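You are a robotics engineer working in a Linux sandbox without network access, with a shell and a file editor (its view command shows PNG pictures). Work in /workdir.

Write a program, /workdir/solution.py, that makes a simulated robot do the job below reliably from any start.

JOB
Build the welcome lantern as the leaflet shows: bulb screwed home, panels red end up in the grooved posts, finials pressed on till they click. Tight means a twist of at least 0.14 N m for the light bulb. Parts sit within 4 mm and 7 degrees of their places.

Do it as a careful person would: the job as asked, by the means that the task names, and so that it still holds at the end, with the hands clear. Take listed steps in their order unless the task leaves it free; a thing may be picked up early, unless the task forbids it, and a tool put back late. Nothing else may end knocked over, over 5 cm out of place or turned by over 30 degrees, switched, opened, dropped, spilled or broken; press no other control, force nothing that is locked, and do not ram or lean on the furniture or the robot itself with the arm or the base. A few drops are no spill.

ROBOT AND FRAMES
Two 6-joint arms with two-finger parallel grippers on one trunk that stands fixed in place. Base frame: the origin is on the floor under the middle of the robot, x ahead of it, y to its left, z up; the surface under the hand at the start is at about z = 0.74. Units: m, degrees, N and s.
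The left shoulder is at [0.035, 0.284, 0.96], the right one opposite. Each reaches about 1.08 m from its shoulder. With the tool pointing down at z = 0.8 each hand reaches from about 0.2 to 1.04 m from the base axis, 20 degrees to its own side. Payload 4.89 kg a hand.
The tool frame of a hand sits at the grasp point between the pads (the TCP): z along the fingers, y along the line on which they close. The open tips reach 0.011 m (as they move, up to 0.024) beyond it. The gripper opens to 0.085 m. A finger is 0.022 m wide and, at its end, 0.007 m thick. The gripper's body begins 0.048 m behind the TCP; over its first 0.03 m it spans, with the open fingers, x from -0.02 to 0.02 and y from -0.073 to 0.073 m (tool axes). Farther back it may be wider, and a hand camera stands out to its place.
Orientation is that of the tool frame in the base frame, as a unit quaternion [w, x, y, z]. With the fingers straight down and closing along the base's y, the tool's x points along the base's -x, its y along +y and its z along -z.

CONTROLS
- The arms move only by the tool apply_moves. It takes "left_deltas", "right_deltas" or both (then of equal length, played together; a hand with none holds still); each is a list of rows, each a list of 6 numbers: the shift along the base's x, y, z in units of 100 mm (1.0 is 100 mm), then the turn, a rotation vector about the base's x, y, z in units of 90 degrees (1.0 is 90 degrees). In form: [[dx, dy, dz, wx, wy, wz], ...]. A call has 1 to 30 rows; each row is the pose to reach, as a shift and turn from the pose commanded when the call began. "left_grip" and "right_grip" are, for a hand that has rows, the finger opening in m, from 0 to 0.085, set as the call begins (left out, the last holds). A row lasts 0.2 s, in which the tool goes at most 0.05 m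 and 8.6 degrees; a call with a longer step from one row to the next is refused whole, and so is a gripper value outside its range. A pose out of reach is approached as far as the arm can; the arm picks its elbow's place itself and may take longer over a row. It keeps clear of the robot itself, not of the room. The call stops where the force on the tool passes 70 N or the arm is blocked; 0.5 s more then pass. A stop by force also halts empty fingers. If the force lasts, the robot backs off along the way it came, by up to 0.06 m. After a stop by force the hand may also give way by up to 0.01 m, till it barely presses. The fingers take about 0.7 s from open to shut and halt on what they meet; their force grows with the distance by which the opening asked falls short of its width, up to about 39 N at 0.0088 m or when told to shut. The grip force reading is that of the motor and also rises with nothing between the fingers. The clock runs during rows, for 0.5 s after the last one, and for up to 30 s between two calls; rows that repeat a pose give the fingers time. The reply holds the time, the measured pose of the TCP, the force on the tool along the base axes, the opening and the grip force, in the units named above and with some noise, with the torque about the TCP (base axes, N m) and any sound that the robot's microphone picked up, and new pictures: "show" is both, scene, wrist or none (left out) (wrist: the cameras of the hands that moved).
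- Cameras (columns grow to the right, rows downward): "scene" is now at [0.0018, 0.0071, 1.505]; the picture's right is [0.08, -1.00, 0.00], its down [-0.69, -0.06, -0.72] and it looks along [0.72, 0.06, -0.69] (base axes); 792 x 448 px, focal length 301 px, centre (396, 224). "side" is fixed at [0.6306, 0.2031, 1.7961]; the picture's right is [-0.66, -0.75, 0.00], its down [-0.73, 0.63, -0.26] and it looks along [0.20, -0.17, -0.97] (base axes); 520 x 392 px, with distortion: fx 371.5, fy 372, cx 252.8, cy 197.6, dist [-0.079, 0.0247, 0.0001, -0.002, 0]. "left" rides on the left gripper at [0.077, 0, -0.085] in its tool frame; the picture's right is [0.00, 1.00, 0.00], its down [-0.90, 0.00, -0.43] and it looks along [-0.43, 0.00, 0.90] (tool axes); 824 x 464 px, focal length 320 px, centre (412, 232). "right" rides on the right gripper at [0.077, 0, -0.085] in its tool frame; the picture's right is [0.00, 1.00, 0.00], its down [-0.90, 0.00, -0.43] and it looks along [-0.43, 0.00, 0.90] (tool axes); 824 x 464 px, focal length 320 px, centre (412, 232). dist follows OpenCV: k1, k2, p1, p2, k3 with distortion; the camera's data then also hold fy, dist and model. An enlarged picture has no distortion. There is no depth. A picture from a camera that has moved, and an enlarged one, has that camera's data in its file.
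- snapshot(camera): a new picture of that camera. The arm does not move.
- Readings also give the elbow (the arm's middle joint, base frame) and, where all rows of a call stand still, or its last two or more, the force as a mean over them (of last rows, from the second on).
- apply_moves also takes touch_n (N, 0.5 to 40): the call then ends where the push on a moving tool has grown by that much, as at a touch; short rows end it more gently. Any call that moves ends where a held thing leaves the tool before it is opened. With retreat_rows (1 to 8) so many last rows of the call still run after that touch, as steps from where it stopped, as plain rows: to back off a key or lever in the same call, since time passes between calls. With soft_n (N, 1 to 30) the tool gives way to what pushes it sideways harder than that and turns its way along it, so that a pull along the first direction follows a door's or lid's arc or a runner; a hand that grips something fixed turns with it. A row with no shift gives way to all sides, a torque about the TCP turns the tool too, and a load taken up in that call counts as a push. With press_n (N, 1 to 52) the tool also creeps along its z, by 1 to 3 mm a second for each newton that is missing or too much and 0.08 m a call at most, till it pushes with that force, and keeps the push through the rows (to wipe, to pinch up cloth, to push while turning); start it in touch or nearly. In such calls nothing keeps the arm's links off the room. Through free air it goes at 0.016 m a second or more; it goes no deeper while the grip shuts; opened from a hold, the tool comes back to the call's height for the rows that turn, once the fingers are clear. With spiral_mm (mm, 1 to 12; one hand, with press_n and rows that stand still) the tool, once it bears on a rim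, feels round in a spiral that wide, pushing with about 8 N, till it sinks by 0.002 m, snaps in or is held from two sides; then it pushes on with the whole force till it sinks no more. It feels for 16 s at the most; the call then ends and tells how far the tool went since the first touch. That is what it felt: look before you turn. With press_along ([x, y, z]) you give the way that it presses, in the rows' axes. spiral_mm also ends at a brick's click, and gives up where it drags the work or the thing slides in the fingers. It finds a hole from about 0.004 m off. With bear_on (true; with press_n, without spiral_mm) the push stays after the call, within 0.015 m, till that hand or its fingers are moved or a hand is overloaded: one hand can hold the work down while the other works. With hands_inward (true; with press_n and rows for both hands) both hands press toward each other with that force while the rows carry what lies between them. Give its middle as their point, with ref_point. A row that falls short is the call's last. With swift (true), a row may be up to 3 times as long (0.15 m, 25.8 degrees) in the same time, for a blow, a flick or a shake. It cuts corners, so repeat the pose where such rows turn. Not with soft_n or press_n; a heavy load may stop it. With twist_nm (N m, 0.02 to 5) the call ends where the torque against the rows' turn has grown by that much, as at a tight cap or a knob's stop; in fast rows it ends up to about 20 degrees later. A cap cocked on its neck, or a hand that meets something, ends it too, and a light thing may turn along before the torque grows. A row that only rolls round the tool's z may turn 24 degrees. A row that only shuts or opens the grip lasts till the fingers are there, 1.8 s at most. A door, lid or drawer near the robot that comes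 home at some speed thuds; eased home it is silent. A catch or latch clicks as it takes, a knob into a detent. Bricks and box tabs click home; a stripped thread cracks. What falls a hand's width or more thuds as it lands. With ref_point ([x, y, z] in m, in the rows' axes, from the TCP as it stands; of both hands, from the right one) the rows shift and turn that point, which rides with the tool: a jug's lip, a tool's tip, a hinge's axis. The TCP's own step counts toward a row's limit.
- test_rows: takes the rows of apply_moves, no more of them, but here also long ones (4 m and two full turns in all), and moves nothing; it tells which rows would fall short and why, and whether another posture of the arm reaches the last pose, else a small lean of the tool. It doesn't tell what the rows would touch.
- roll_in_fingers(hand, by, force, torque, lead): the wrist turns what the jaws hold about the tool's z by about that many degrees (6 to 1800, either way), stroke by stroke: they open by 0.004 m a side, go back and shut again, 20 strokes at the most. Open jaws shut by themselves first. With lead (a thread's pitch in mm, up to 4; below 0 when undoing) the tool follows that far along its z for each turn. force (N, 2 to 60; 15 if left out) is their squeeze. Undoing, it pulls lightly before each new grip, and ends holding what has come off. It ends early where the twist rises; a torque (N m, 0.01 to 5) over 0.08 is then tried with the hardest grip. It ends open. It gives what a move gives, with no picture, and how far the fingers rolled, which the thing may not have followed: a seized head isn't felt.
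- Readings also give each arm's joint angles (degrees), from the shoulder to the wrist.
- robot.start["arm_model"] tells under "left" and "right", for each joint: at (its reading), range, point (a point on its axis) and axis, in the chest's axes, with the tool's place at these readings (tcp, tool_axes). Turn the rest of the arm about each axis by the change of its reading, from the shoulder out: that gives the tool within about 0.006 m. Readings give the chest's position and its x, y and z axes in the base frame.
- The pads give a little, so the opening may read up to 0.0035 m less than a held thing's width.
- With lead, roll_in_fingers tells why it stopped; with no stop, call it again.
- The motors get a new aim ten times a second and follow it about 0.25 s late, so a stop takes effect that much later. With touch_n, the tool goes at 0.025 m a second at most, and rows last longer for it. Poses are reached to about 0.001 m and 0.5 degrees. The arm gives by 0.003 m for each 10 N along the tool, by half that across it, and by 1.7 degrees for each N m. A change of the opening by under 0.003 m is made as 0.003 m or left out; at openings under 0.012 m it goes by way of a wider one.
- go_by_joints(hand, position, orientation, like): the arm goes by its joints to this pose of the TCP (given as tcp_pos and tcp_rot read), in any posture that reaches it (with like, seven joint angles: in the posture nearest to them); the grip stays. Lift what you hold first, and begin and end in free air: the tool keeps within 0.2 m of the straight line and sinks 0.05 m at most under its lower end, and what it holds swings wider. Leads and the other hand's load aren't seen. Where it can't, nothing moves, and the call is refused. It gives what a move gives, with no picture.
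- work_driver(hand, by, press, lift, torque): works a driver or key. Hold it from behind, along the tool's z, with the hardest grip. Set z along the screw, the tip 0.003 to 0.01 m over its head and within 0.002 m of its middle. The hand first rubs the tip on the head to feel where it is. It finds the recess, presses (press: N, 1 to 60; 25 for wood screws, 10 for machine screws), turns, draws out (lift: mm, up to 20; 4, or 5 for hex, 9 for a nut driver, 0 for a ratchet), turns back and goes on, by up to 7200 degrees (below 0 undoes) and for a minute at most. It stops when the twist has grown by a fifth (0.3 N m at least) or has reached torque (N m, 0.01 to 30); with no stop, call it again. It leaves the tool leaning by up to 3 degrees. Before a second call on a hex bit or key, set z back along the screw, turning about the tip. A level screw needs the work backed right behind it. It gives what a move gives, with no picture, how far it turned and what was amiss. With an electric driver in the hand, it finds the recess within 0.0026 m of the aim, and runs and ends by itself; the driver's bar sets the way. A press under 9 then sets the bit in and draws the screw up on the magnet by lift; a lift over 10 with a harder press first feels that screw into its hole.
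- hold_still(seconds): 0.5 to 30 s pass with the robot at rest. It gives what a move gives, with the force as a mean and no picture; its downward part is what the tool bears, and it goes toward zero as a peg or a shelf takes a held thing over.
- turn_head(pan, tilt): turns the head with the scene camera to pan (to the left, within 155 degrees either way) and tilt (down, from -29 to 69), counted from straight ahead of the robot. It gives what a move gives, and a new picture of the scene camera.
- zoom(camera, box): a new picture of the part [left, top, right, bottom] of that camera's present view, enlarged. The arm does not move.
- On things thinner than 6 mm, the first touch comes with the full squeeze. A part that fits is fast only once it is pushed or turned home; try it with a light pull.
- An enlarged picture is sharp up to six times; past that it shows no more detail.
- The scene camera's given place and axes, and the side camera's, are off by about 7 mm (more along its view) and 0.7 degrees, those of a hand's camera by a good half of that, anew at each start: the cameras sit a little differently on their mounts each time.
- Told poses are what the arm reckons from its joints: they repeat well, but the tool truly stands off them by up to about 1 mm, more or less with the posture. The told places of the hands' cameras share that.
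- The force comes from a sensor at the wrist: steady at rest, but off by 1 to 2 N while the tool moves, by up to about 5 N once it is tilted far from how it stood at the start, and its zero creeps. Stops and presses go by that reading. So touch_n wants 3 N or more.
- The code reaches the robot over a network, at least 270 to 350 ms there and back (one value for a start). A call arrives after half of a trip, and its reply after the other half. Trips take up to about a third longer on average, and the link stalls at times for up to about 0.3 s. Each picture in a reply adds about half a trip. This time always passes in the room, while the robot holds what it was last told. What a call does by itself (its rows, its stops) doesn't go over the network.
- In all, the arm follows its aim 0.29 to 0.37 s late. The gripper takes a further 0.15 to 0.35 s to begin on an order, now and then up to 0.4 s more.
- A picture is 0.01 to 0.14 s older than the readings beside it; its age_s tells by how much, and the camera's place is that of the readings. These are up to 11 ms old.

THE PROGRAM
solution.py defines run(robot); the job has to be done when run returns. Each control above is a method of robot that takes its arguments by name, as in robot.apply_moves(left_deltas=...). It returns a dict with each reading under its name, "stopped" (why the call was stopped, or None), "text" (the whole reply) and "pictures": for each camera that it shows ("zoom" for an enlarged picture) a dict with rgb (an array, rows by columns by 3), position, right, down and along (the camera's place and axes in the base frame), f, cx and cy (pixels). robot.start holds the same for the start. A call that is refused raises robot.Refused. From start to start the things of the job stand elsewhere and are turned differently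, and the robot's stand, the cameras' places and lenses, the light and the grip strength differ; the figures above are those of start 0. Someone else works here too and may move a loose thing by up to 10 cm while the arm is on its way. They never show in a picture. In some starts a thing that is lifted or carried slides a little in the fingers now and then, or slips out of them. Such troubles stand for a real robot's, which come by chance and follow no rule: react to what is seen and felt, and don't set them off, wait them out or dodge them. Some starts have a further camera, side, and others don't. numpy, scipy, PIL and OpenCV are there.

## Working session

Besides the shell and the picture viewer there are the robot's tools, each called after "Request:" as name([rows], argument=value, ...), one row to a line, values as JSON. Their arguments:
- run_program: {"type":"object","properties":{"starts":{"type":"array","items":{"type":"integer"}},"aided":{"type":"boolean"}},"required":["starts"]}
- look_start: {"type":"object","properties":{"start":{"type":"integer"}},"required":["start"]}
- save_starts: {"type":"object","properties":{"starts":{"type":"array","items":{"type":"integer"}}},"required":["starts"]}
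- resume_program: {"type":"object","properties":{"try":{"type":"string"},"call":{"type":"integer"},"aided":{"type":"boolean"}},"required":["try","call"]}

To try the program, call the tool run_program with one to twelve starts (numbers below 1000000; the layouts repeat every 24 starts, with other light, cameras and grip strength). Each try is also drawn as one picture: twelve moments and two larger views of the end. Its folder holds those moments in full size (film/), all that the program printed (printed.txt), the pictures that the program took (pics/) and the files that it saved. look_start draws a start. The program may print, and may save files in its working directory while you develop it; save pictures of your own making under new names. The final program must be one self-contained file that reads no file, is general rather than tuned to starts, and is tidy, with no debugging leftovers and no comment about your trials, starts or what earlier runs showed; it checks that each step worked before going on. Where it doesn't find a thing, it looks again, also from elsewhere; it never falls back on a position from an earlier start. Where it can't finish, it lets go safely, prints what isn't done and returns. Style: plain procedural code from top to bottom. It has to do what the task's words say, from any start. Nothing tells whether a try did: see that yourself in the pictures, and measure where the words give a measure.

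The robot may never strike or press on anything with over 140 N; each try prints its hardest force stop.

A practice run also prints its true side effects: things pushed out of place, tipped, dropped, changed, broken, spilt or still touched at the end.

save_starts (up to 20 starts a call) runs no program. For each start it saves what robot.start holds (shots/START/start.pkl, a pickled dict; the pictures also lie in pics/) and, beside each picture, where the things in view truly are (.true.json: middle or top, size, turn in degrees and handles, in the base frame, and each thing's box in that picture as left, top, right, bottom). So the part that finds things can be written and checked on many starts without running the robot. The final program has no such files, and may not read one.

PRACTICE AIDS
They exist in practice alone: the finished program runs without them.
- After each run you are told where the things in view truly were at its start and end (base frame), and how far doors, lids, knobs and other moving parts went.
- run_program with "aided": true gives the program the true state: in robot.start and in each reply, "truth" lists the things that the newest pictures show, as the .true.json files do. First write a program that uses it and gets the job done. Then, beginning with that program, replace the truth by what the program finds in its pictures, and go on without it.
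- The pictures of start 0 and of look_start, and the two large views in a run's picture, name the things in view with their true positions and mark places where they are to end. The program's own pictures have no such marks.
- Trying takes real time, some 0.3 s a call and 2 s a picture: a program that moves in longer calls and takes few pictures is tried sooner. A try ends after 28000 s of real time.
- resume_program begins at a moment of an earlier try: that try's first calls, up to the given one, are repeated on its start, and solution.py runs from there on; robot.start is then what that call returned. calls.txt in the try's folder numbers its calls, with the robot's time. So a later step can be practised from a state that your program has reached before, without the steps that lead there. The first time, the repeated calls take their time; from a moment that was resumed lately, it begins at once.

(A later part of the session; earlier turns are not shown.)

```bash
cd /workdir; cat dev/p3_looking.py
```

```text
# ---------------------------------------------------------------- looking at one thing

UPRIGHT = np.eye(4)
STEEP, SLANTED = ((-13, 0), (10, 0)), ((25, 0), (38, 0))
# How each kind rests on the table, at heading zero; the usual way comes first (the frame lies on a spacer).
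RESTING = {
    "base": [shift(z=0.03)],
    "ring": [UPRIGHT, shift(-0.007, 0, 0.026) @ turn(Y, 90)],
    "bulb": [shift(z=height) @ turn(Y, a) for height, a in ((0.0205, 72), (0.02, 80), (0.0205, 100), (-0.0075, 180))],
    "post": [shift(0.065, 0, 0.01) @ turn(Y, 90)],
    "panel": [shift(0.064, 0, 0.002) @ turn(Y, 90) @ turn(Z, 90)],
    "frame": [shift(z=0.022), shift(z=0.008)],
    "finial": [shift(-0.012, 0, 0.0083) @ turn(Y, 84), UPRIGHT],
    "post rack": [UPRIGHT],
    "panel rack": [UPRIGHT],
    "leaflet": [turn(Y, 29)],
}


def extent(name, T):
    return bulk_balls(name, T)[:, :3]


def middle(name, T):
    return apply(T, BULK[kind_of(name)][0][0])


def viewpoints(hand, point, distance, slants):
    """The hand's camera in all free places from which it faces the point; slants are (tilt, roll) of the tool."""
    for far in (distance, 1.3 * distance, 1.7 * distance):
        back = shift(0.233 * far - 0.077, 0, 0.085 - 0.972 * far)
        poses = np.array([at(point, pointing(yaw, tilt)) @ turn(Z, roll) @ back
                          for tilt, roll in slants for yaw in range(-170, 180, 20)])
        poses = poses[within_reach(posture(hand, poses), ARM_SPAN - 0.01)]
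        if len(poses):
            poses = poses[clearance(hand, posture(hand, poses), 0.085) > 0.03]
        if len(poses) > 2:
            break
    if not len(poses):
        raise Trouble("there is no place to look from")
    return [camera_at(hand, T) for T in poses]


def in_sight(camera, name, T):
    """The share of the part's outline that the camera would see."""
    return len(outline(camera, name, T, 40)[0]) / 40


def look_from_elsewhere(hand, name, T, views, slants=STEEP + SLANTED, margin=0.015):
    """A picture of the part from the viewpoint close at hand that adds most to the views taken so far."""
    point, points = middle(name, T), extent(name, T)

    def merit(camera):
        sight = unit(camera["told"][:3, 3] - point)
        change = [min(np.linalg.norm(sight - unit(v["told"][:3, 3] - point)), 0.6)
                  + min(apart(camera["tool"], v["tool"])[1], 90) / 250 for v in views]
        sides = min(*abs(sight @ T[:3, :2]), 0.5) if kind_of(name) == "post" and views else 0
        return (min(change, default=3 * sight[2]) + 2 * sides + in_sight(camera, name, T)
                - apart(camera["tool"], tool(hand))[1] / 600)

    cameras = viewpoints(hand, point, 0.2 + np.ptp(points, axis=0).max() / 2, slants)
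    travel(hand, max(cameras, key=merit)["tool"], 0.085)
    return take_picture(hand, points, margin)


def calibrate(hand):
    """Finds how the hand's camera really sits on its mount, from pictures of the base at differing slants."""
    park(OTHER[hand])
    views, B = [], things["base"]
    for slant in ((0, 0), (35, 0), (30, 90), (35, 180), (30, -90), (20, 0)):
        try:
            view = look_from_elsewhere(hand, "base", B, views, [slant], 0.02)
        except Trouble:
            continue
        sight = unit(B[:3, 3] - view["pose"][:3, 3])
        guesses = [shift(*sight * d) @ turn_about(B, a) for a in (0, -3, 3, -6, 6) for d in np.arange(-0.024, 0.025, 0.006)]
        view["base"], share = best_fit("base", guesses, [view], UPRIGHT, (0.02, 0.02, 0.02, 1, 1, 8), (X, Y), 0.025)
        log('  cal view', hand, round(share, 2)) #D
        if share > 0.6:
            views.append(view)
    if len(views) < 4:
        raise Trouble("the base is not where it was seen")

    def posed(values):
        error = nudge(values[:6])
        return ({"base": turn_about(shift(*values[6:8]) @ B, values[8])},
                [dict(view, pose=view["told"] @ error) for view in views])

    spread = np.array([0.008] * 3 + [0.4] * 3 + [0.02, 0.02, 5])

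    def misses(x):
        poses, cameras = posed(x * spread)
        return np.concatenate([x] + [(project(camera, extent("base", poses["base"])[::9])
                                      - project(view, extent("base", view["base"])[::9])).ravel()
                                     for camera, view in zip(cameras, views)])

    first = least_squares(misses, np.zeros(9), loss="soft_l1").x * spread
    values, shares = adjust(["base"], views, lambda v: posed(first + v), spread / 3, (5, 3, 3))
    log('calibrated', hand, len(views), (first + values).round(4).tolist(), shares) #D
    if shares["base"] < 0.65:
        raise Trouble("the pictures of the base do not agree")
    mount_error[hand] = nudge((first + values)[:6])
    things.update(posed(first + values)[0])


def turn_about(T, degrees, point=None):
    """T, turned about the upright through the point (its own origin if none is given)."""
    point = T[:3, 3] if point is None else point
    return shift(*point) @ turn(Z, degrees) @ shift(*-point) @ T


def lookalikes(name, T, askew=False):
    """Poses that colours hardly tell from T: a panel's lean, an upturned bulb, a post's ends and, with askew, its roll."""
    kind = kind_of(name)
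    if kind == "panel" and lean(T) < 6:
        return [at(T[:3, 3], turn(Z, heading(T[:3, 0])) @ turn(X, a)) for a in (0, -2.7, 2.7)]
    if kind == "bulb":
        return [T, shift(*T[:2, 3], TABLE) @ RESTING[kind][-1]]
    if kind != "post":
        return [T]
    ends = [UPRIGHT] if lean(T) < 10 else [UPRIGHT, shift(z=-0.065) @ turn(X, 180) @ shift(z=0.065)]
    return [T @ U @ turn(Z, a) for U in ends for a in range(0, 90, 18 if askew else 90)]


def groove_marks(view, name, T):
    """For each of the post's four sides, how much darker its middle is than its flanks; nan where it is not seen."""
    marks = np.full(4, np.nan)
    view = dict(view, around=dict(view["around"], **{name: T}))
    for side in range(4):
        S = T @ turn(Z, 90 * side)
        rows = np.array([[apply(S, (0.01, y, z)) for z in np.linspace(-0.105, -0.008, 16)]
                         for y in (-0.0063, 0.0063, -0.0018, -0.0006, 0.0006, 0.0018)])
        pixels = project(view, rows)
        seen = ((pixels > 2) & (pixels < view["size"] - 2)).all((0, 2))
        seen &= ~hidden(view, rows.reshape(-1, 3)).reshape(6, -1).any(0)
        sight = unit(view["pose"][:3, 3] - rows[0, 8]) @ S[:3, :3]
        if sight[0] > max(0.2, 0.5 * abs(sight[1])) and seen.sum() > 3:
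            tones = np.log(sample(view["tone"], pixels).sum(2)[:, seen])
            marks[side] = np.median(tones[:2].min(0) - tones[2:], axis=1).max()
    return marks


def read_grooves(name, T, views):
    """The post's pose, turned so that its x and y axes point out of the grooves; and whether that is clear."""
    marks = np.array([groove_marks(view, name, T) for view in views])
    said = np.nan_to_num(np.clip((marks - 0.17) / 0.14, -1, 1)).sum(0)
    x, y = said[0] - said[2], said[1] - said[3]
    log('      grooves', marks.round(2).tolist(), round(x, 2), round(y, 2)) #D
    return T @ turn(Z, heading(np.where([x < 0, y < 0], -1, 1)) - 45), min(abs(x), abs(y)) > 0.6


def examine(name, views):
    """Measures a loose part anew from all of these views. Tells whether they leave no doubt about its pose."""
    kind, T = kind_of(name), things[name]
    guesses = [turn_about(U, a, middle(name, T)) for U in lookalikes(name, T) for a in (0, -5, 5)]
    if kind in ("finial", "bulb") and len(views) < 3:
        guesses += [turn_about(T, a, middle(name, T)) for a in range(12, 360, 12)]
        spot = shift(*middle(name, T)[:2], TABLE)
        guesses += [spot @ turn(Z, a) @ R for R in RESTING[kind] for a in range(0, 360 if round(lean(R)) % 180 else 1, 12)]
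    starts = likely_poses(name, guesses, views, (X, Y), 0.012, 5)
    T, share = max((refine(name, U, views, UPRIGHT, (0.004, 0.004, 0, 0, 0, 6), (12, 7, 4, 3, 3)) for U in starts),
                   key=lambda fit: fit[1])
    sure = len(views) > 1
    if sure:
        tried = [(T, (5, 3, 3))] + [(U, (16, 11, 7, 5, 3, 3)) for U in starts[:3]]
        U, better = max((refine(name, U, views, UPRIGHT, [0.004] * 3 + [12] * 3, radii) for U, radii in tried),
                        key=lambda fit: fit[1])
        T = U if better > share + 0.04 else T
        if kind == "post":
            T, sure = read_grooves(name, T, views)
        share = refine(name, T, views[-1:], UPRIGHT, [0.0005] * 3 + [0] * 3, (4, 3))[1]
    note('examine ' + name, views[-1]['hand'], views[-1], [(name, T)], share) #D
    if share < (0.5 if sure else 0.25):
        doubted.append((name, things.pop(name)))
        raise Trouble(f"the {kind} is not where it was seen")
    things[name] = T
    return sure


def inspect(hand, name):
    """Looks at a loose part from above and from aside, and at a post till its grooves are clear."""
    park(OTHER[hand])
    views = []
    for _ in range(4):
        views.append(look_from_elsewhere(hand, name, things[name], views))
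        if examine(name, views):
            return views
    raise Trouble("the grooves of a post cannot be made out")


def watch(hand):
    """Brings the other hand's camera to where it sees the held part, as far as may be along the line of the grip."""
    name, grip = held[hand]
    T = tool(hand) @ grip
    point = (middle(name, T) + things["base"][:3, 3] + 0.05 * Z) / 2

    def merit(camera):
        sight = unit(camera["told"][:3, 3] - middle(name, T))
        squarely = min(abs(sight @ tool(hand)[:3, 1]), 0.4 if kind_of(name) in ("finial", "ring") else 0.7)
        return (squarely + 1.5 * in_sight(camera, name, T) + 0.7 * in_sight(camera, "base", things["base"])
                - 0.1 * strain(OTHER[hand], camera["tool"])[0] - apart(camera["tool"], tool(OTHER[hand]))[1] / 900)

    cameras = viewpoints(OTHER[hand], point, 0.37, ((32, 0), (44, 0), (56, 0)))
    with contextlib.suppress(InTheWay):
        travel(OTHER[hand], max(cameras, key=merit)["tool"], 0.085)


def fit_base(view, span=0.005):
    B = things["base"]
    return best_fit("base", [turn_about(B, a) for a in (0, -1.5, 1.5)], [view], UPRIGHT,
                    (0.003, 0.003, 0.001, 0, 0, 2), (X, Y), span, 2)


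def onto_pin(B, finial, views):
    """The lantern's pose, shifted by as much as the pin under the held finial stands off its place."""
    place = min((B @ poses[0] for poses in PLACES["finial"]), key=lambda T: apart(T, finial)[0])
    views = [dict(view, around={"finial": finial, "frame": B @ mounted["frame"][1]}) for view in views]
    pin, share = best_fit("pin", [place], views, UPRIGHT, (0.0015, 0.0015, 0.0003, 0, 0, 0), (X, Y), 0.002, 1)
    log('    pin', (difference(place, pin)[0] * 1000).round(1), round(share, 2)); now['pin'] = pin #D
    return shift(*difference(place, pin)[0][:2]) @ B if share > 0.4 else B


def fit_held(hand, views):
    """From pictures of the held part and of the lantern by both cameras: the poses of both, and how well they fit."""
    name, grip = held[hand]
    F = tool(hand)
    (theirs, their_share), (own, own_share) = fit_base(views[2]), fit_base(views[3])
    offset = own[:3, 3] - theirs[:3, 3]
    if min(their_share, own_share) < 0.5 or np.linalg.norm(offset) > 0.004:
        own, offset = own if own_share > their_share else theirs, np.zeros(3)
    B = at(own[:3, 3] * [1, 1, 0] + things["base"][2, 3] * Z, own)

    def cameras(change):
        return [dict(view, pose=shift(*(offset + change) * (view["hand"] != hand)) @ view["pose"],
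                     around=dict(view["around"], base=B)) for view in views]

    pivot = F @ shift(z=0.012)
    guesses = [pivot @ turn(Y, a) @ inv(pivot) @ F @ grip for a in sorted(range(-36, 37, 3), key=abs)]
    spread = [0.003, 0.0005, 0.003, 0.5, 3, 0.7]
    found, _ = best_fit(name, guesses, cameras(0)[:2], F, spread, (F[:3, 0], F[:3, 2]), 0.009)

    def posed(values):
        return ({"base": turn_about(shift(*values[6:8]) @ B, values[8]),
                 name: pivot @ nudge(values[:6]) @ inv(pivot) @ found}, cameras(values[9:]))

    values, shares = adjust(["base", name], views, posed, spread + [0.001, 0.001, 1] + [0.0008] * 3, (5, 3, 3))
    poses, cameras = posed(values)
    now['fit'] = (cameras, (offset + values[9:]) * 1000, own_share, their_share) #D
    if kind_of(name) == "finial":
        poses["base"] = onto_pin(poses["base"], poses[name], cameras[:2])
    return poses, shares


def measure_held(hand):
    """Measures, with both hands' cameras, how the part sits in the fingers and where the lantern stands."""
    name, grip = held[hand]
    lantern = np.vstack([extent(part, things[part]) for part in ["base", *mounted]])
    views = [take_picture(h, points) for points in (extent(name, tool(hand) @ grip), lantern) for h in (OTHER[hand], hand)]
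    poses, shares = fit_held(hand, views)
    for camera in now['fit'][0][1:]: show(dict(camera, around=dict(camera['around'], **poses)), poses.items(), 'held ' + name) #D
    note('held ' + name, OTHER[hand], now['fit'][0][0], [(n, poses[n]) for n in (name, 'base')], shares[name]) #D
    d, w = difference(grip, inv(tool(hand)) @ poses[name]); log('    in-hand', (d * 1000).round(1), w.round(1), 'base', (difference(things['base'], poses['base'])[0] * 1000).round(1)[:2], 'cam', now['fit'][1].round(1), 'share %.2f' % shares['base']) #D
    if shares["base"] < 0.45:
        now["base in doubt"] = True
        raise Trouble("the base is not where it was seen")
    place_base(poses["base"])
    if shares[name] > 0.45:
        held[hand] = (name, inv(tool(hand)) @ poses[name])
```

```bash
cd /workdir; cat dev/p4_finding.py
```

```text
# ---------------------------------------------------------------- finding things by their colours

def lattice(xs, ys, zs):
    return np.array(list(itertools.product(xs, ys, zs)), float)


def border(a, b, z, n=6):
    corners = oblong(a, b, z)
    return np.vstack([np.linspace(p, q, n, endpoint=False) for p, q in zip(corners, np.roll(corners, -1, 0))])


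def ball(radius, z=0.0):
    return np.vstack([circle(radius * np.cos(a), z + radius * np.sin(a), n=n) for a, n in ((-0.8, 5), (0, 8), (0.8, 5))])


# What marks each kind: colours that are (weight above zero) or are not to be seen at points of its own frame, in mm.
MARKS = {
    "leaflet": [("paper", 1, lattice([0], np.linspace(-200, 200, 11), [10, 60, 120])),
                ("paper", -0.5, lattice([0], np.linspace(-200, 200, 11), [-10])),
                ("paper", -0.5, lattice([0], [-222, 222], [10, 60, 120]))],
    "base": [("wood", 0.5, border(68, 68, -2)), ("wood", 0.5, border(32, 32, -2, 3)), ("wood", -0.5, border(88, 88, -8))],
    "frame": [("wood", 0.5, border(69, 69, -2)), ("wood", 0.5, border(48, 48, -2)),
              ("wood", -0.3, border(85, 85, -4)), ("wood", -0.3, border(28, 28, -4, 3))],
    "post rack": [("pine", 0.7, border(28, 118, 20, 8)), ("wood", 0.4, lattice([0], np.arange(-100, 101, 10), [70, 130])),
                  ("pine", -0.5, border(46, 136, 12, 8))],
    "panel rack": [("silk", 0.6, lattice([-35, 0, 35], [-75, -25, 25, 75], [115, 50])), ("pine", 0.6, border(54, 94, 18, 8)),
                   ("pine", -0.5, border(71, 111, 10, 8))],
    "post": [("wood", 0.8, lattice([-6, 6], [-6, 6], np.linspace(-124, -6, 8))),
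             ("pine", 0.3, np.vstack([lattice([-4, 4], [-4, 4], [-139]), lattice([0], [0], [7, 12])])),
             ("wood", -0.3, lattice([-18, 18], [-18, 18], np.linspace(-120, -10, 5)))],
    "panel": [("red", 0.5, lattice([-38, -15, 15, 38], [0], [-11, -26, -42])),
              ("blue", 0.5, lattice([-38, -15, 15, 38], [0], [-58, -85, -117]))],
    "ring": [("brass", 1, np.vstack([circle(21, z, n=12) for z in (3, 11)])),
             ("brass", -0.4, circle(37, 7)), ("brass", -0.2, circle(4, 9, n=4))],
    "bulb": [("white", 1, np.vstack([ball(13), circle(5, -22, n=4)])), ("white", -0.7, ball(34))],
    "finial": [("brass", 1, np.vstack([circle(4, z, n=4) for z in (4, 12, 19)])), ("brass", -0.7, ball(25, 12))],
}
# The colours that each kind shows somewhere.
OWN_COLOURS = {"base": "wood", "frame": "wood", "post": "wood pine", "panel": "wood red blue silk", "ring": "brass pine",
               "finial": "brass pine", "bulb": "white", "post rack": "wood pine", "panel rack": "wood pine",
               "spacer": "wood pine", "leaflet": "wood pine brass white red blue silk"}
PLAN = np.stack(np.meshgrid(np.arange(0.46, 1.25, 0.004), np.arange(-0.8, 0.8, 0.004), [TABLE], indexing="ij"), -1)[:, :, 0]
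# Places of the left tool from which its camera sees the table: x, y, z, yaw, tilt, roll. The right ones mirror them.
LOOKOUTS = [(0.7, 0.42, 1.15, 0, 0, 0), (0.92, 0.26, 1.09, -10, 22, 140), (0.72, 0.1, 1.15, 0, 0, 0)]
LARGE_THINGS = ["base", "frame", "panel rack", "post rack"]
NAMES = ["leaflet", *LARGE_THINGS, "ring"] + [
    f"{kind} {k}" for kind in ("panel", "post", "finial") for k in (1, 2, 3, 4)] + ["bulb"]
chance = np.random.default_rng(1)


def robot_mask(view):
    mask = np.ones(view["rgb"].shape[:2], np.float32)
    depths = apply(inv(view["pose"]), view["robot"][:, :3])
    for pixel, depth, radius in zip(project(view, view["robot"][:, :3]), depths, view["robot"][:, 3]):
        if depth[2] > radius + 0.02:
            size = view["f"] * (radius + 0.003) * np.linalg.norm(depth) / depth[2] ** 2
            cv2.circle(mask, tuple(int(v) for v in pixel), int(size), 0, -1)
    return mask


def sort_colours(view):
    """Adds maps of the parts' colours to a view. They are judged against the colour of the table."""
    view["free"] = robot_mask(view)
    view["claimed"] = {}
    logs = np.log(view["tone"] ** 2 + 8)
    pixels = project(view, PLAN[38:135:2, 60:340:2])
    bare = sample(logs, pixels)[sample(view["free"], pixels, cv2.BORDER_CONSTANT) > 0.99]
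    r, g, b = (logs - np.median(bare[bare[:, 1] >= np.percentile(bare[:, 1], 35)], 0)).transpose(2, 0, 1)
    redness, yellowness = r - g, g - b
    red, blue = rise(redness, 0.5, 0.8), rise(-yellowness, 0.15, 0.35)
    plain = rise(g, -0.35, -0.2) * rise(yellowness, -0.05, -0.02) * rise(-yellowness, -0.1, -0.06) * view["free"]
    sums = cv2.blur(cv2.blur(np.dstack([g * plain, yellowness * plain, plain]), (51, 51)), (51, 51))
    smooth = cv2.GaussianBlur(yellowness, (0, 0), 1.5)
    brighter, whiter = g - sums[..., 0] / (sums[..., 2] + 0.01), sums[..., 1] / (sums[..., 2] + 0.01) - smooth
    view["colours"] = {
        "table": rise(g, -0.4, -0.25) * rise(-abs(redness), -0.06, -0.04) * rise(-abs(yellowness), -0.06, -0.04),
        "wood": rise(redness, 0.08, 0.14) * rise(-g, 0.2, 0.35) * rise(1.6 * redness - yellowness, -0.05, 0.03) * (1 - red),
        "pine": rise(yellowness, 0.07, 0.13) * rise(g, -0.7, -0.45) * rise(yellowness - redness, -0.02, 0.04),
        "brass": rise(yellowness - 1.4 * np.maximum(redness, 0), 0.04, 0.16),
        "paper": rise(-smooth, 0.012, 0.04) * rise(g, -0.2, -0.05),
        "white": rise(whiter, 0.01, 0.03) * rise(brighter, -0.12, 0.02),
        "red": red, "blue": blue, "silk": np.maximum(np.maximum(red, blue), rise(-g, 1.3, 1.8)),
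    }
    view["colours"] = {colour: image * view["free"] for colour, image in view["colours"].items()}
    return view


def cover(view, faces):
    """A mask of where these faces lie in the view."""
    mask = np.zeros(view["free"].shape, np.uint8)
    for face in np.clip(project(view, faces), -5000, 5000).round().astype(np.int32):
        cv2.fillConvexPoly(mask, face, 1)
    return mask


def claim(view, mask, colours):
    """Notes that a part of the view shows something known, which accounts for these colours."""
    view["free"] = view["free"] * (1 - mask)
    view["claimed"].update({colour: mask | view["claimed"].get(colour, 0) for colour in colours.split()})


def blank_out(views, name, T):
    kind = kind_of(name)
    for view in views:
        mask = cover(view, apply(T, (BARE_BASE if kind == "base" else SHAPES[kind])["faces"]))
        claim(view, cv2.dilate(mask, np.ones((5, 5), np.uint8)), OWN_COLOURS[kind])


def blank_out_room(view):
    """Sets aside what the view shows beyond the table's edges."""
    spots = onto_level(view, np.indices(view["free"].shape)[::-1].transpose(1, 2, 0), TABLE)
    on_table = sample(now["table top"], (spots - PLAN[0, 0])[..., 1::-1] / 0.004 + 0.5, cv2.BORDER_CONSTANT) > 0.5
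    claim(view, (~on_table).astype(np.uint8), "wood pine brass white")


def votes(views, colour):
    """For each view, where it shows the colour unaccounted for, and where it has a say at all."""
    ballots = []
    for view in views:
        image = view["colours"][colour]
        before = rise(image, 0.75, 1) * (1 - view["free"]) * (1 - view["claimed"].get(colour, 0))
        ballots.append((view, np.dstack([image * view["free"] + before, view["free"] + before])))
    return ballots


def evidence(ballots, points):
    """How clearly the views show a colour at these points."""
    total = sum(sample(image, project(view, points), cv2.BORDER_CONSTANT) for view, image in ballots)
    return (total[..., 0] + 0.15) / (total[..., 1] + 0.6)


def likeness(kind, views):
    """A function that tells, for poses, how well a thing of this kind there would explain the colours."""
    ballots = {colour: votes(views, colour) for colour, _, _ in MARKS[kind]}
    return lambda poses: sum(weight * evidence(ballots[colour], placed(poses, points / 1000)).mean(1)
                             for colour, weight, points in MARKS[kind])


def improve(kind, merit, poses, spread, rounds=14):
    """A random search that starts from the best of these poses; spread gives its first steps (shift, turn)."""
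    centre = np.array(BULK[kind][0][0])
    for k in range(rounds):
        parents = poses[np.argsort(-merit(poses))[:max(3, 30 - 3 * k)]]
        poses = np.repeat(parents, 240 // len(parents), 0)
        steps = chance.normal(size=(len(poses), 6)) * spread * 0.82 ** k
        centres = placed(poses, centre[None])[:, 0] + steps[:, :3]
        poses[:, :3, :3] = Rotation.from_rotvec(steps[:, 3:], degrees=True).as_matrix() @ poses[:, :3, :3]
        poses[:, :3, 3] = centres - poses[:, :3, :3] @ centre
        poses = np.concatenate([parents, poses])
    merits = merit(poses)
    return poses[merits.argmax()], merits.max()


def hot_spots(kind, colour, views, heights, count):
    """The points over the table, at one of these heights, where a colour of this kind is densest."""
    size = np.median(BULK[kind][0][1])
    ballots = votes(views, colour)
    density = [(evidence(ballots, PLAN + h * Z) - 0.25) * now["table top"] for h in heights]
    density = np.array([cv2.GaussianBlur(np.maximum(d, 0), (0, 0), size * 150) for d in density])
    spots = []
    for _ in range(count):
        level, row, column = np.unravel_index(density.argmax(), density.shape)
        spots.append(PLAN[row, column] + heights[level] * Z)
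        density[:, np.linalg.norm(PLAN - PLAN[row, column], axis=2) < size + 0.03] = 0
    return spots


def seats(kind):
    """The poses in which the racks and the lantern may hold a part."""
    poses = [things["base"] @ T for _, T in free_places(kind)] if kind in PLACES and now.get("turn") == kind else []
    if kind == "post":
        poses += [things["post rack"] @ shift(0, y, 0.152) for y in (-0.1, -0.05, 0, 0.05, 0.1)]
    if kind == "panel":
        poses += [things["panel rack"] @ shift(0, y, 0.133) for y in (-0.075, -0.025, 0.025, 0.075)]
    return poses


def vacant(kind, T):
    return all(np.linalg.norm(middle(name, U) - middle(kind, T)) > 0.015
               for name, U in things.items() if kind_of(name) == kind)


def unsteadiness(kind, poses):
    """How far poses are from ones in which a thing could rest: it sinks into others, or lacks support on one side."""
    def gaps(points):
        return np.minimum(distance_to_things(points, ["spacer"]), distance_to_table(points))

    core = np.vstack([points for _, weight, points in MARKS[kind] if weight > 0]) / 1000
    skin = placed(poses, extent(kind, UPRIGHT))
    outward = (skin - placed(poses, middle(kind, UPRIGHT)[None])) @ circle(1, 0, n=6).T
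    lacking = (gaps(skin)[..., None] + np.maximum(-outward, 0)).min(1).max(1)
    return 0.6 * rise(-gaps(placed(poses, core[::len(core) // 12])), 0.001, 0.006).mean(1) + 0.2 * rise(lacking, 0.004, 0.04)


def stray_poses(kind, views, merit):
    """Poses that explain the colours well, at any height and slant, with their merits."""
    size = np.median(BULK[kind][0][1])
    for colour, marks in {colour: points / 1000 for colour, weight, points in MARKS[kind] if weight > 0}.items():
        spots = hot_spots(kind, colour, views, np.arange(0.01, 0.2, 0.012), 3)
        for spot, rest in itertools.product(spots, [RESTING[kind][0], UPRIGHT, None]):
            poses = np.tile(UPRIGHT, (900, 1, 1))
            poses[:, :3, :3] = Rotation.random(900, chance).as_matrix() if rest is None else (
                Rotation.from_euler("z", chance.uniform(0, 2 * np.pi, (900, 1))).as_matrix() @ rest[:3, :3])
            poses = at(spot - placed(poses, marks)[np.arange(900), chance.integers(len(marks), size=900)], poses)
            tilt = 12 * (rest is None)
            T, value = improve(kind, merit, poses, np.array([size / 6 + 0.006] * 3 + [tilt, tilt, 12]), 16)
            yield T, value - (0.05 if rest is None else 0.025), True


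def candidates(kind, views, anyhow):
    """Likely poses of a thing, best first, as (pose, merit, whether it rests otherwise than in a seat or on the table)."""
    colours = likeness(kind, views)

    def merit(poses):
        return colours(poses) - unsteadiness(kind, poses)

    level = np.array([np.median(BULK[kind][0][1]) / 4 + 0.003] * 2 + [0, 0, 0, 8])
    found = [(T, colours(T[None])[0] + 0.05, False) for T in seats(kind) if vacant(kind, T)]
    colour, _, marks = MARKS[kind][0]
    for rank, rest in enumerate(RESTING[kind]):
        for spot in hot_spots(kind, colour, views, [apply(rest, marks[0] / 1000)[2]], 5):
            T, value = improve(kind, merit, np.array([shift(*spot[:2], TABLE) @ S @ rest for S in SPINS]), level)
            found.append((T, value - 0.03 * rank, False))
    if anyhow:
        found += stray_poses(kind, views, merit)
    return sorted(found, key=lambda f: -f[1])


def find(name, views, anyhow):
    """The likeliest pose of a thing, or None. For large things and lost ones the edges have a say beside the colours."""
    kind = kind_of(name)
    found = [f for f in candidates(kind, views, anyhow) if f[1] > (0.27 if anyhow else 0.35)]
    if not found or not anyhow and kind not in LARGE_THINGS:
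        if found: log('  found', name, fmt(found[0][0]), 'merit %.2f' % found[0][1], nearest_truth(name, found[0][0], views)) #D
        return found[0][0] if found else None
    sights, tested, best = [dict(view, around=scenery()) for view in views], [], (-1, None)
    for T, merit, askew in found:
        if any(apart(T, U)[0] < 0.006 and lean(inv(T) @ U) < 7 for U in tested):
            continue
        tested.append(T)
        spread = (0.004, 0.004, 0.004 * askew, 4 * askew, 4 * askew, 4)
        T, share = best_fit(name, lookalikes(name, T, askew), sights, UPRIGHT, spread, (X, Y), 0.008, 10)
        doubts = sum(np.linalg.norm(middle(name, T) - middle(other, U)) < 0.006 for other, U in doubted if kind_of(other) == kind)
        log('    cand', name, fmt(T), 'merit %.2f share %.2f' % (merit, share), doubts, nearest_truth(name, T, views)) #D
        best = max(best, (merit + share - 0.1 * doubts, T), key=lambda b: b[0])
        if len(tested) == (6 if anyhow else 1):
            break
    log('  found', name, fmt(best[1]), 'score %.2f' % best[0], nearest_truth(name, best[1], views)) #D
    return best[1]


def find_table(views):
    """Finds the table's top and the line of its front edge."""
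    top = (evidence(votes(views, "table"), PLAN) > 0.4).astype(np.uint8)
    labels, stats = cv2.connectedComponentsWithStats(cv2.morphologyEx(top, cv2.MORPH_OPEN, np.ones((3, 3))))[1:3]
    top = labels == 1 + stats[1:, cv2.CC_STAT_AREA].argmax()
    front = PLAN[top.argmax(0), np.arange(top.shape[1])][75:325]
    x, slope = least_squares(lambda v: v[0] + v[1] * front[:, 1] - front[:, 0], [np.median(front[:, 0]), 0],
                             loss="cauchy", f_scale=0.004).x
    now["table"] = shift(x - 0.002, 0, TABLE) @ turn(Z, -np.degrees(np.arctan(slope)))
    hull = cv2.convexHull(np.argwhere(top)[:, ::-1].astype(np.int32))
    now["table top"] = cv2.fillConvexPoly(np.zeros(top.shape, np.float32), hull, 1)


def enter(views, name, T):
    things[name] = T
    blank_out(views, name, T)


def sorted_views(views):
    """Copies of the views with their colours sorted, and with all that is known blanked out."""
    views = [sort_colours(dict(view, pose=view["told"] @ mount_error[view["hand"]])) for view in views]
    if "leaflet" not in things:
        find_table(views)
    else:
        for view in views:
            blank_out_room(view)
    for name, T in things.items():
        blank_out(views, name, T)
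    return views


def locate(views, names, anyhow=()):
    """Finds in the views those of the named things that are not known. Those named in anyhow may lie in any way."""
    views = sorted_views(views)
    for name in names:
        if name in things:
            continue
        kind = kind_of(name)
        T = find(name, views, name in anyhow)
        if T is None and kind not in PLACES:
            raise Trouble(f"the {kind} is not to be seen")
        if T is None:
            continue
        if kind.endswith("rack") and not mounted:
            things[name], part = T, kind_of(name[:-4])
            poses = np.array(seats(part))
            for k, index in enumerate(np.argsort(-likeness(part, views)(poses))[:4]):
                enter(views, f"{part} {k + 1}", poses[index])
                log('  seat', part, fmt(poses[index]), nearest_truth(part, poses[index], views)) #D
        enter(views, name, T)
        if kind == "frame" and "spacer" not in things:
            things["spacer"] = at((*T[:2, 3], TABLE), T)
        if kind == "leaflet":
            local = apply(inv(T), PLAN)
            now["table top"] *= (local[..., 0] < 0) | (abs(local[..., 1]) > 0.26)


def look_round(again):
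    """Pictures of the whole table from both hands; when it is done again, from somewhat other places."""
    views = []
    for hand, side in SIDE.items():
        park(OTHER[hand])
        for x, y, z, yaw, tilt, roll in LOOKOUTS:
            spot = np.array([x, y * side, z]) + again * chance.uniform((-0.05, -0.06, -0.03), (0, 0.06, 0))
            travel(hand, at(spot, pointing(yaw * side, tilt) @ turn(Z, roll * side)), 0.085)
            views.append(take_picture(hand))
            keepview(views[-1], 'survey') #D
            views[-1]['truth'] = now.get('truth') #D
        park(hand)
    return views
```

```bash
cd /workdir; cat dev/p5_handling.py
```

```text
# ---------------------------------------------------------------- choosing grips

STANDOFF = shift(z=-0.045)
SPINS = [turn(Z, a) for a in range(0, 360, 15)]
QUARTERS = [turn(Z, a) for a in range(0, 360, 90)]
# Round parts: the point that the pads take. Others: all such points, as poses with z toward the hand, and their costs.
GRIP_POINT = {"base": (0, 0, 0.016), "ring": (0, 0, 0.007), "bulb": (0, 0, 0), "finial": (0, 0, 0.016),
              "screw": (0, 0, -0.0445)}
HOLDS = {
    "post": [(shift(z=-depth) @ Q, 25 * (depth - 0.02)) for depth in (0.02, 0.045, 0.07, 0.1) for Q in QUARTERS],
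    "panel": [(shift(z=-0.064) @ turn(Y, a) @ shift(x, 0, half - 0.012) @ Q, 25 * abs(x))
              for a, half in ((0, 0.064), (90, 0.049), (180, 0.064), (270, 0.049))
              for x in (0, -0.025, 0.025) for Q in QUARTERS[::2]],
    "frame": [(R @ shift(x, -0.0585, -0.004) @ Q, 25 * abs(x))
              for R in QUARTERS for x in (0, -0.018, 0.018) for Q in QUARTERS[::2]],
}
# How far the fingers may reach below the point that they take, and how far the tool may lean.
UNDERREACH = {"base": 0.012, "ring": 0.005, "bulb": 0.013, "post": 0.008, "panel": 0.012, "frame": 0.0032,
              "finial": 0.0078, "screw": 0.02}
STEEPEST = {"post": 92, "panel": 98}
# How far a part is lifted to come free, and how high over its place it is lined up.
LIFT = {"post": 0.025, "panel": 0.025, "screw": 0.04}
HOVER = {"ring": 0.038, "bulb": 0.02, "post": 0.027, "panel": 0.156, "frame": 0.03, "finial": 0.021}
# How far from its final height a part may be when it counts as put in.
SEATED = {"ring": 0.004, "bulb": 0.005, "post": 0.004, "panel": 0.004, "frame": 0.004, "finial": 0.007}
# Where a part is aimed, beside its measured place, in one attempt after the other.
AIMS = [(0, 0), (0, 0), (0.0008, 0), (0, 0.0008), (-0.0008, 0), (0, -0.0008), (0, 0)]
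# For each place in the lantern, the poses in which a part may sit there, in the base's own frame.
PLACES = {
    "ring": [SPINS],
    "bulb": [[shift(z=0.068) @ S for S in SPINS]],
    "post": [[Q @ shift(-0.055, -0.055, 0.13)] for Q in QUARTERS],
    "panel": [[Q @ shift(0, -0.055, 0.128) @ S for S in QUARTERS[::2]] for Q in QUARTERS],
    "frame": [[shift(z=0.138) @ Q for Q in QUARTERS]],
    "finial": [[Q @ shift(-0.055, -0.055, 0.138) @ S for S in SPINS] for Q in QUARTERS],
}


def gap_for(name):
    return WIDTH[kind_of(name)] + (0.014 if kind_of(name) in ("finial", "post") else 0.02)


def taken_by(name, T):
    """What the fingers take: the part as it is or, if it is a bulb that stands on its head, the screw."""
    return "screw" if name == "bulb" and lean(T) > 140 else kind_of(name)


def grips_for(name, T, askew=False):
    """Tool poses that hold the part at T, and a cost for each. With askew it may turn a little in the fingers."""
    kind = taken_by(name, T)
    tilts = np.arange(-120, 121, 7.5) if kind == "post" else np.arange(-60, 61, 7.5)
    if kind in HOLDS:
        choices = [(T @ H @ pointing(0, tilt), cost + min(abs(tilt) / 60, 1) ** 2)
                   for H, cost in HOLDS[kind] for tilt in tilts]
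    else:
        point, axis = apply(T, GRIP_POINT[kind]), T[:3, 2]
        along = heading(axis) if 20 < lean(T) < 160 else 0
        choices = [at(point, pointing(along + yaw, tilt)) for yaw in range(0, 360, 15) for tilt in tilts]
        limit = {"finial": 1.1, "bulb": 0.5}.get(kind, 0.1) if askew else 0.1
        choices = [(G, 2 * abs(G[:3, 1] @ axis)) for G in choices if abs(G[:3, 1] @ axis) < limit]
    grips, costs = map(np.array, zip(*choices))
    lowest = 0.011 * (abs(grips[:, 2, 0]) + abs(grips[:, 2, 2]))
    raised = np.maximum(lowest - np.minimum(UNDERREACH[kind], grips[:, 2, 3] - TABLE - 0.003), 0)
    grips[:, :3, 3] += raised[:, None] * unit(Z - grips[:, 2:3, 1] * grips[:, :3, 1])
    grips = grips @ shift(z=(0.004 if kind == "screw" else 0.011) - fingertip(WIDTH[kind] - 0.002))
    if kind in ("bulb", "finial") and lean(T) > 30:
        costs = costs + ((grips @ turn(Y, -38))[:, :3, 2] @ T[:3, 2]) ** 4
    for G in bad_grips:
        alike = (np.linalg.norm(grips[:, :3, 3] - G[:3, 3], axis=1) < 0.012) & (grips[:, :3, 2] @ G[:3, 2] > 0.98)
        costs = costs + 1.5 * (alike & (abs(grips[:, :3, 1] @ G[:3, 1]) > 0.9))
    body = gripper_balls(gap_for(name))
    body = body[body[:, 2] < -0.04]
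    clear = (distance_to(placed(grips, body[:, :3]), name, T) - body[:, 3]).min(1) > 0.002
    return grips[clear], costs[clear]


def strain(hand, T, steepest=62):
    """How awkward tool poses are for the arm; infinite where they are out of its reach."""
    Q = posture(hand, T)
    stretch, swing, roll = np.hypot(Q[:, 1], Q[:, 2]), np.degrees(abs(Q[:, 4])), np.degrees(abs(Q[:, 5]))
    tilt = lean(np.reshape(T, (-1, 4, 4)) @ DOWN)
    cost = (tilt / 45) ** 2 + (np.maximum(stretch - 0.76, 0) / 0.045) ** 2 + (swing / 70) ** 4 + (roll / 170) ** 4
    return np.where(within_reach(Q) & (tilt < steepest), cost, np.inf)


def crowding(hand, T, width, ignore):
    """A cost for how close the hand comes to things at these poses, open and on its way in."""
    room = np.min([clearance(hand, posture(hand, U), width, ignore, grazing=True, other=parked(OTHER[hand]))
                   for U in (T, T @ shift(z=-0.025))], 0)
    return np.where(room > 0.0008, (np.maximum(0.009 - room, 0) / 0.004) ** 2, np.inf)


def awkwardness(hand, T, width, ignore, steepest=62):
    """Strain and crowding together."""
    costs = strain(hand, T, steepest)
    costs[np.isfinite(costs)] += crowding(hand, T[np.isfinite(costs)], width, ignore)
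    return costs


def choose(name, goals, hover, askew=False, hands=tuple(SIDE)):
    """The best hand, grip and goal (its index) for taking a part to one of the goals, given as (pose, cost)."""
    kind, best = kind_of(name), (np.inf, None)
    poses, extra = map(np.array, zip(*goals))
    steepest = STEEPEST.get(kind, 62)
    for hand in hands:
        if hand in held:
            grips, costs, T = tool(hand)[None], np.zeros(1), tool(hand) @ held[hand][1]
        else:
            T = things[name]
            grips, costs = grips_for(name, T, askew)
            costs = costs + sum(weight * strain(hand, poses, steepest) for weight, poses in (
                (1, grips), (0.05, grips @ STANDOFF), (0.05, shift(z=LIFT.get(kind, 0.015)) @ grips)))
            costs += 2 * max(-SIDE[hand] * T[1, 3], 0)
            grips, costs = grips[costs < np.inf], costs[costs < np.inf]
            if len(grips):
                costs += crowding(hand, grips, gap_for(name), [name, "spacer"] if kind == "frame" else [name])
        if not (costs < np.inf).any():
            continue
        ends = (poses[None] @ inv(T) @ grips[:, None]).reshape(-1, 4, 4)
        total = (costs[:, None] + extra).ravel() + sum(strain(hand, shift(z=z) @ ends, steepest) for z in (0, hover)) / 2
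        order = np.argsort(total)
        for batch in np.array_split(order[:min(np.isfinite(total).sum(), 2000)], 10):
            if len(batch) and total[batch[0]] < best[0]:
                cost = total[batch] + crowding(hand, ends[batch], gap_for(name), [name, "base"] if kind == "ring" else [name])
                if cost.min() < best[0]:
                    k = batch[cost.argmin()]
                    best = (cost.min(), (hand, grips[k // len(poses)], k % len(poses)))
    return best[1]


# ---------------------------------------------------------------- picking up and putting down

def pick_up(hand, name, grip):
    """From the standoff: closes the fingers on the part and lifts it."""
    kind = taken_by(name, things[name])
    near = grip @ shift(z=-0.02)
    touched = straight(hand, near, 0.008, touch_n=6)
    if not touched:
        settle(hand, near)
        touched = straight(hand, grip, 0.004, touch_n=6)
    if touched: log('   touched', (inv(grip) @ tool(hand))[:3, 3].round(4), force(hand)) #D
    if touched and apart(tool(hand), grip)[0] < 0.0035:
        touched = straight(hand, shift(z=0.0015) @ tool(hand))
    if not touched:
        set_grip(hand, 0)
    log('   closed on', name, opening(hand), now[hand + '_grip_force'], force(hand), 'off', (inv(grip) @ tool(hand))[:3, 3].round(4)); now['t grip'] = now['t'] #D
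    if touched or not 0.6 * WIDTH[kind] < opening(hand) < WIDTH[kind] + (0.008 if kind in ("finial", "screw") else 0.002):
        bad_grips.append(grip)
        set_grip(hand, gap_for(name))
        straight(hand, grip @ STANDOFF)
        raise Trouble(f"the fingers did not close on the {kind}")
    T = things.pop(name)
    now.update({"taken from": T, "held width": WIDTH[kind]})
    held[hand] = (name, shift(*(inv(tool(hand)) @ grip)[:3, 3] * [1, 0, 1]) @ inv(grip) @ T)
    straight(hand, shift(z=LIFT.get(kind, 0.015)) @ tool(hand), 0.006)


def nearer_hand(name):
    return min(SIDE, key=lambda hand: np.linalg.norm(things[name][:3, 3] - shoulder(hand)))


def take(name, goals, hover, askew=False):
    """Goes to a part, measures it and picks it up. Returns the hand, or None if no grip leads to a goal."""
    plan = choose(name, goals(), hover, askew)
    hand = plan[0] if plan else nearer_hand(name)
    for _ in SIDE:
        views = inspect(hand, name)
        plan = choose(name, goals(), hover, askew, [hand]) or choose(name, goals(), hover, askew, [OTHER[hand]])
        if plan is None or plan[0] == hand:
            break
        hand = plan[0]
    if plan is None:
        return None
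    park(OTHER[hand])
    travel(hand, plan[1] @ STANDOFF, gap_for(name))
    views.append(take_picture(hand, extent(name, things[name])))
    examine(name, views)
    grip = min(grips_for(name, things[name], askew)[0], key=lambda G: np.dot(apart(G, plan[1]), (1, 0.002)))
    log('   grip', name, hand, fmt(grip @ DOWN), np.round(apart(grip, plan[1]), 4)) #D
    distance, angle = apart(grip, plan[1])
    if distance > 0.012 or angle > 15:
        raise Trouble(f"the {kind_of(name)} has moved")
    straight(hand, grip @ STANDOFF)
    pick_up(hand, name, grip)
    return hand


def let_go(hand):
    name, grip = held.pop(hand)
    things[name] = tool(hand) @ grip
    set_grip(hand, gap_for(name))
    straight(hand, tool(hand) @ STANDOFF, 0.008)


def lower(hand, goal):
    """Lowers the hand till it touches; returns how far above the goal that is."""
    if tool(hand)[2, 3] - goal[2, 3] > 0.035:
        if straight(hand, shift(z=0.01) @ goal, 0.005, rest=0, touch_n=5):
            return tool(hand)[2, 3] - goal[2, 3]
    straight(hand, shift(z=-0.004) @ goal, 0.002, touch_n=4)
    return tool(hand)[2, 3] - goal[2, 3]


def free_spots(name, near, room):
    """Places on the table with that much room round them, nearest to the given point first."""
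    grid = np.array([(x, y, TABLE + 0.01) for x in np.arange(0.58, 0.9, 0.01) for y in np.arange(-0.6, 0.61, 0.01)])
    grid = grid[(inland(grid) > (0.07 if name == "base" else 0.11)) & (distance_to_things(grid, [name]) > room)]
    return sorted(grid * [1, 1, 0] + TABLE * Z, key=lambda p: np.linalg.norm(p[:2] - near[:2]))


def set_down(hand, goals):
    """Puts what the hand holds at one of the goals."""
    name = held[hand][0]
    plan = choose(name, goals, 0.015, hands=[hand])
    if plan is None:
        raise Trouble(f"there is no place to put the {kind_of(name)} down")
    P = goals[plan[2]][0]
    travel(hand, shift(z=0.015) @ P @ inv(held[hand][1]), step=0.02 if name == "base" else 0.036)
    left = lower(hand, P @ inv(held[hand][1]))
    log('   set down', name, fmt(P), 'left', round(left, 4)) #D
    let_go(hand)
    things[name] = P


def lay_aside(name, avoid):
    """Lays a loose part in an open place, away from the points to avoid, its top toward the nearer shoulder."""
    kind, T = kind_of(name), things[name]
    rest = RESTING[kind][int(taken_by(name, T) in ("frame", "screw") or kind == "finial" and lean(T) < 30)]
    rolls = [UPRIGHT] if lean(rest) == 0 else QUARTERS if kind == "post" else SPINS
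    goals = []
    for hand in SIDE:
        spots = free_spots(name, np.array([0.7, 0.3 * SIDE[hand]]), 0.1 if kind == "post" else 0.06)
        for spot in itertools.islice((p for p in spots if np.linalg.norm(avoid - p, axis=1).min() > 0.06), 1):
            facing = heading(shoulder(hand) - spot)
            goals += [(shift(*spot) @ turn(Z, facing + a) @ rest @ S, bool(lean(rest)) * (a / 35) ** 2)
                      for a in range(-90, 91, 15) for S in rolls]
    hand = take(name, lambda: goals, 0.015, askew=True)
    if hand is None:
        raise Trouble(f"the {kind} is out of reach")
    set_down(hand, goals)


def free_places(kind):
    taken = {slot for name, (slot, _) in mounted.items() if kind_of(name) == kind}
    return [(slot, T) for slot, poses in enumerate(PLACES[kind]) if slot not in taken for T in poses]


def insert(hand, place):
    """Brings the held part to its place in the lantern and lets it go there."""
    name = held[hand][0]
    kind = kind_of(name)
    above = shift(z=HOVER[kind])

    def goal():
        return things["base"] @ place @ inv(held[hand][1])

    travel(hand, above @ goal())
    for x, y in AIMS:
        if apart(tool(OTHER[hand]), parked(OTHER[hand]))[0] < 0.02:
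            watch(hand)
        measure_held(hand)
        distance, angle = apart(tool(hand), above @ goal())
        if distance > 0.004 or angle > 3:
            park(OTHER[hand])
            travel(hand, above @ goal())
            watch(hand)
            measure_held(hand)
        aim = shift(x, y) @ goal()
        for _ in range(2):
            try:
                straight(hand, above @ aim, 0.005)
                settle(hand, above @ aim)
                left = lower(hand, aim)
                break
            except InTheWay:
                straight(hand, above @ aim, 0.005)
                park(OTHER[hand])
                left = 1
        log('   lowered', name, 'left', round(left, 4), force(hand), 'side', ((tool(hand)[:3, 3] - aim[:3, 3]) * 1000).round(1)) #D
        if left < (0.006 if kind == "finial" else 0.003):
            let_go(hand)
            return
        straight(hand, above @ aim, 0.005)
    raise Trouble(f"the {kind} does not go into its place")


def seat_of(name):
    """The free place in the lantern in which the part sits, as (slot, pose in the base's frame), or None."""
    kind = kind_of(name)
    for slot, place in free_places(kind):
        offset, angle = difference(things["base"] @ place, things[name])
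        if np.linalg.norm(offset[:2]) < 0.003 and abs(offset[2]) < SEATED[kind] and np.linalg.norm(angle) < 9:
            return slot, place
    return None


def check_standing(hand, name):
    """Looks whether a part is where it was let go."""
    points = extent(name, things[name])
    views = [take_picture(h, points) for h in SIDE if h == hand or apart(tool(h), parked(h))[0] > 0.02]
    for view in views:
        del view["around"][name]
    fits = [refine(name, things[name], [view], UPRIGHT, (0.001, 0.001, 0.0005, 1, 1, 1), (10, 6, 3, 3)) for view in views]
    for view, fit in zip(views, fits): note('seated ' + name, view['hand'], view, [(name, fit[0])], fit[1]) #D
    T, share = max(fits, key=lambda fit: fit[1])
    if share < 0.5 or apart(T, things[name])[0] > 0.004:
        del things[name]
        raise Trouble(f"the {kind_of(name)} does not sit in its place")


def note_if_seated(name):
    """Counts the part as mounted if it sits in a free place of the lantern."""
    seat = seat_of(name)
    if seat:
        mounted[name] = seat
        place_base(things["base"])
    return bool(seat)


def mount(name):
    """Puts a part into the lantern. Where no grip leads there, it is first put where it can be taken better."""
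    kind = kind_of(name)
    if seat_of(name):
        inspect(nearer_hand(name), name)
        if note_if_seated(name):
            return
    places = [(T, 0) for _, T in free_places(kind)]
    if kind == "post":
        # The far corners come first, so that no post has to be carried over another.
        places = [(T, 15 * (0.7 - apart(things["base"] @ T, things["post rack"])[0])) for T, _ in places]
        places += [(T @ Q, cost + 3) for T, cost in places for Q in QUARTERS[1:] if lean(things[name]) > 15]

    def goals():
        return [(things["base"] @ T, cost) for T, cost in places]

    hand = take(name, goals, HOVER[kind])
    if hand is None:
        return rescue_panel(name) if kind == "panel" else lay_aside(name, extent("base", things["base"]))
    plan = choose(name, goals(), HOVER[kind], hands=[hand])
    if plan is None:
        raise Trouble(f"the {kind} cannot be brought to its place")
    insert(hand, places[plan[2]][0])
    check_standing(hand, name)
    note_if_seated(name)
```

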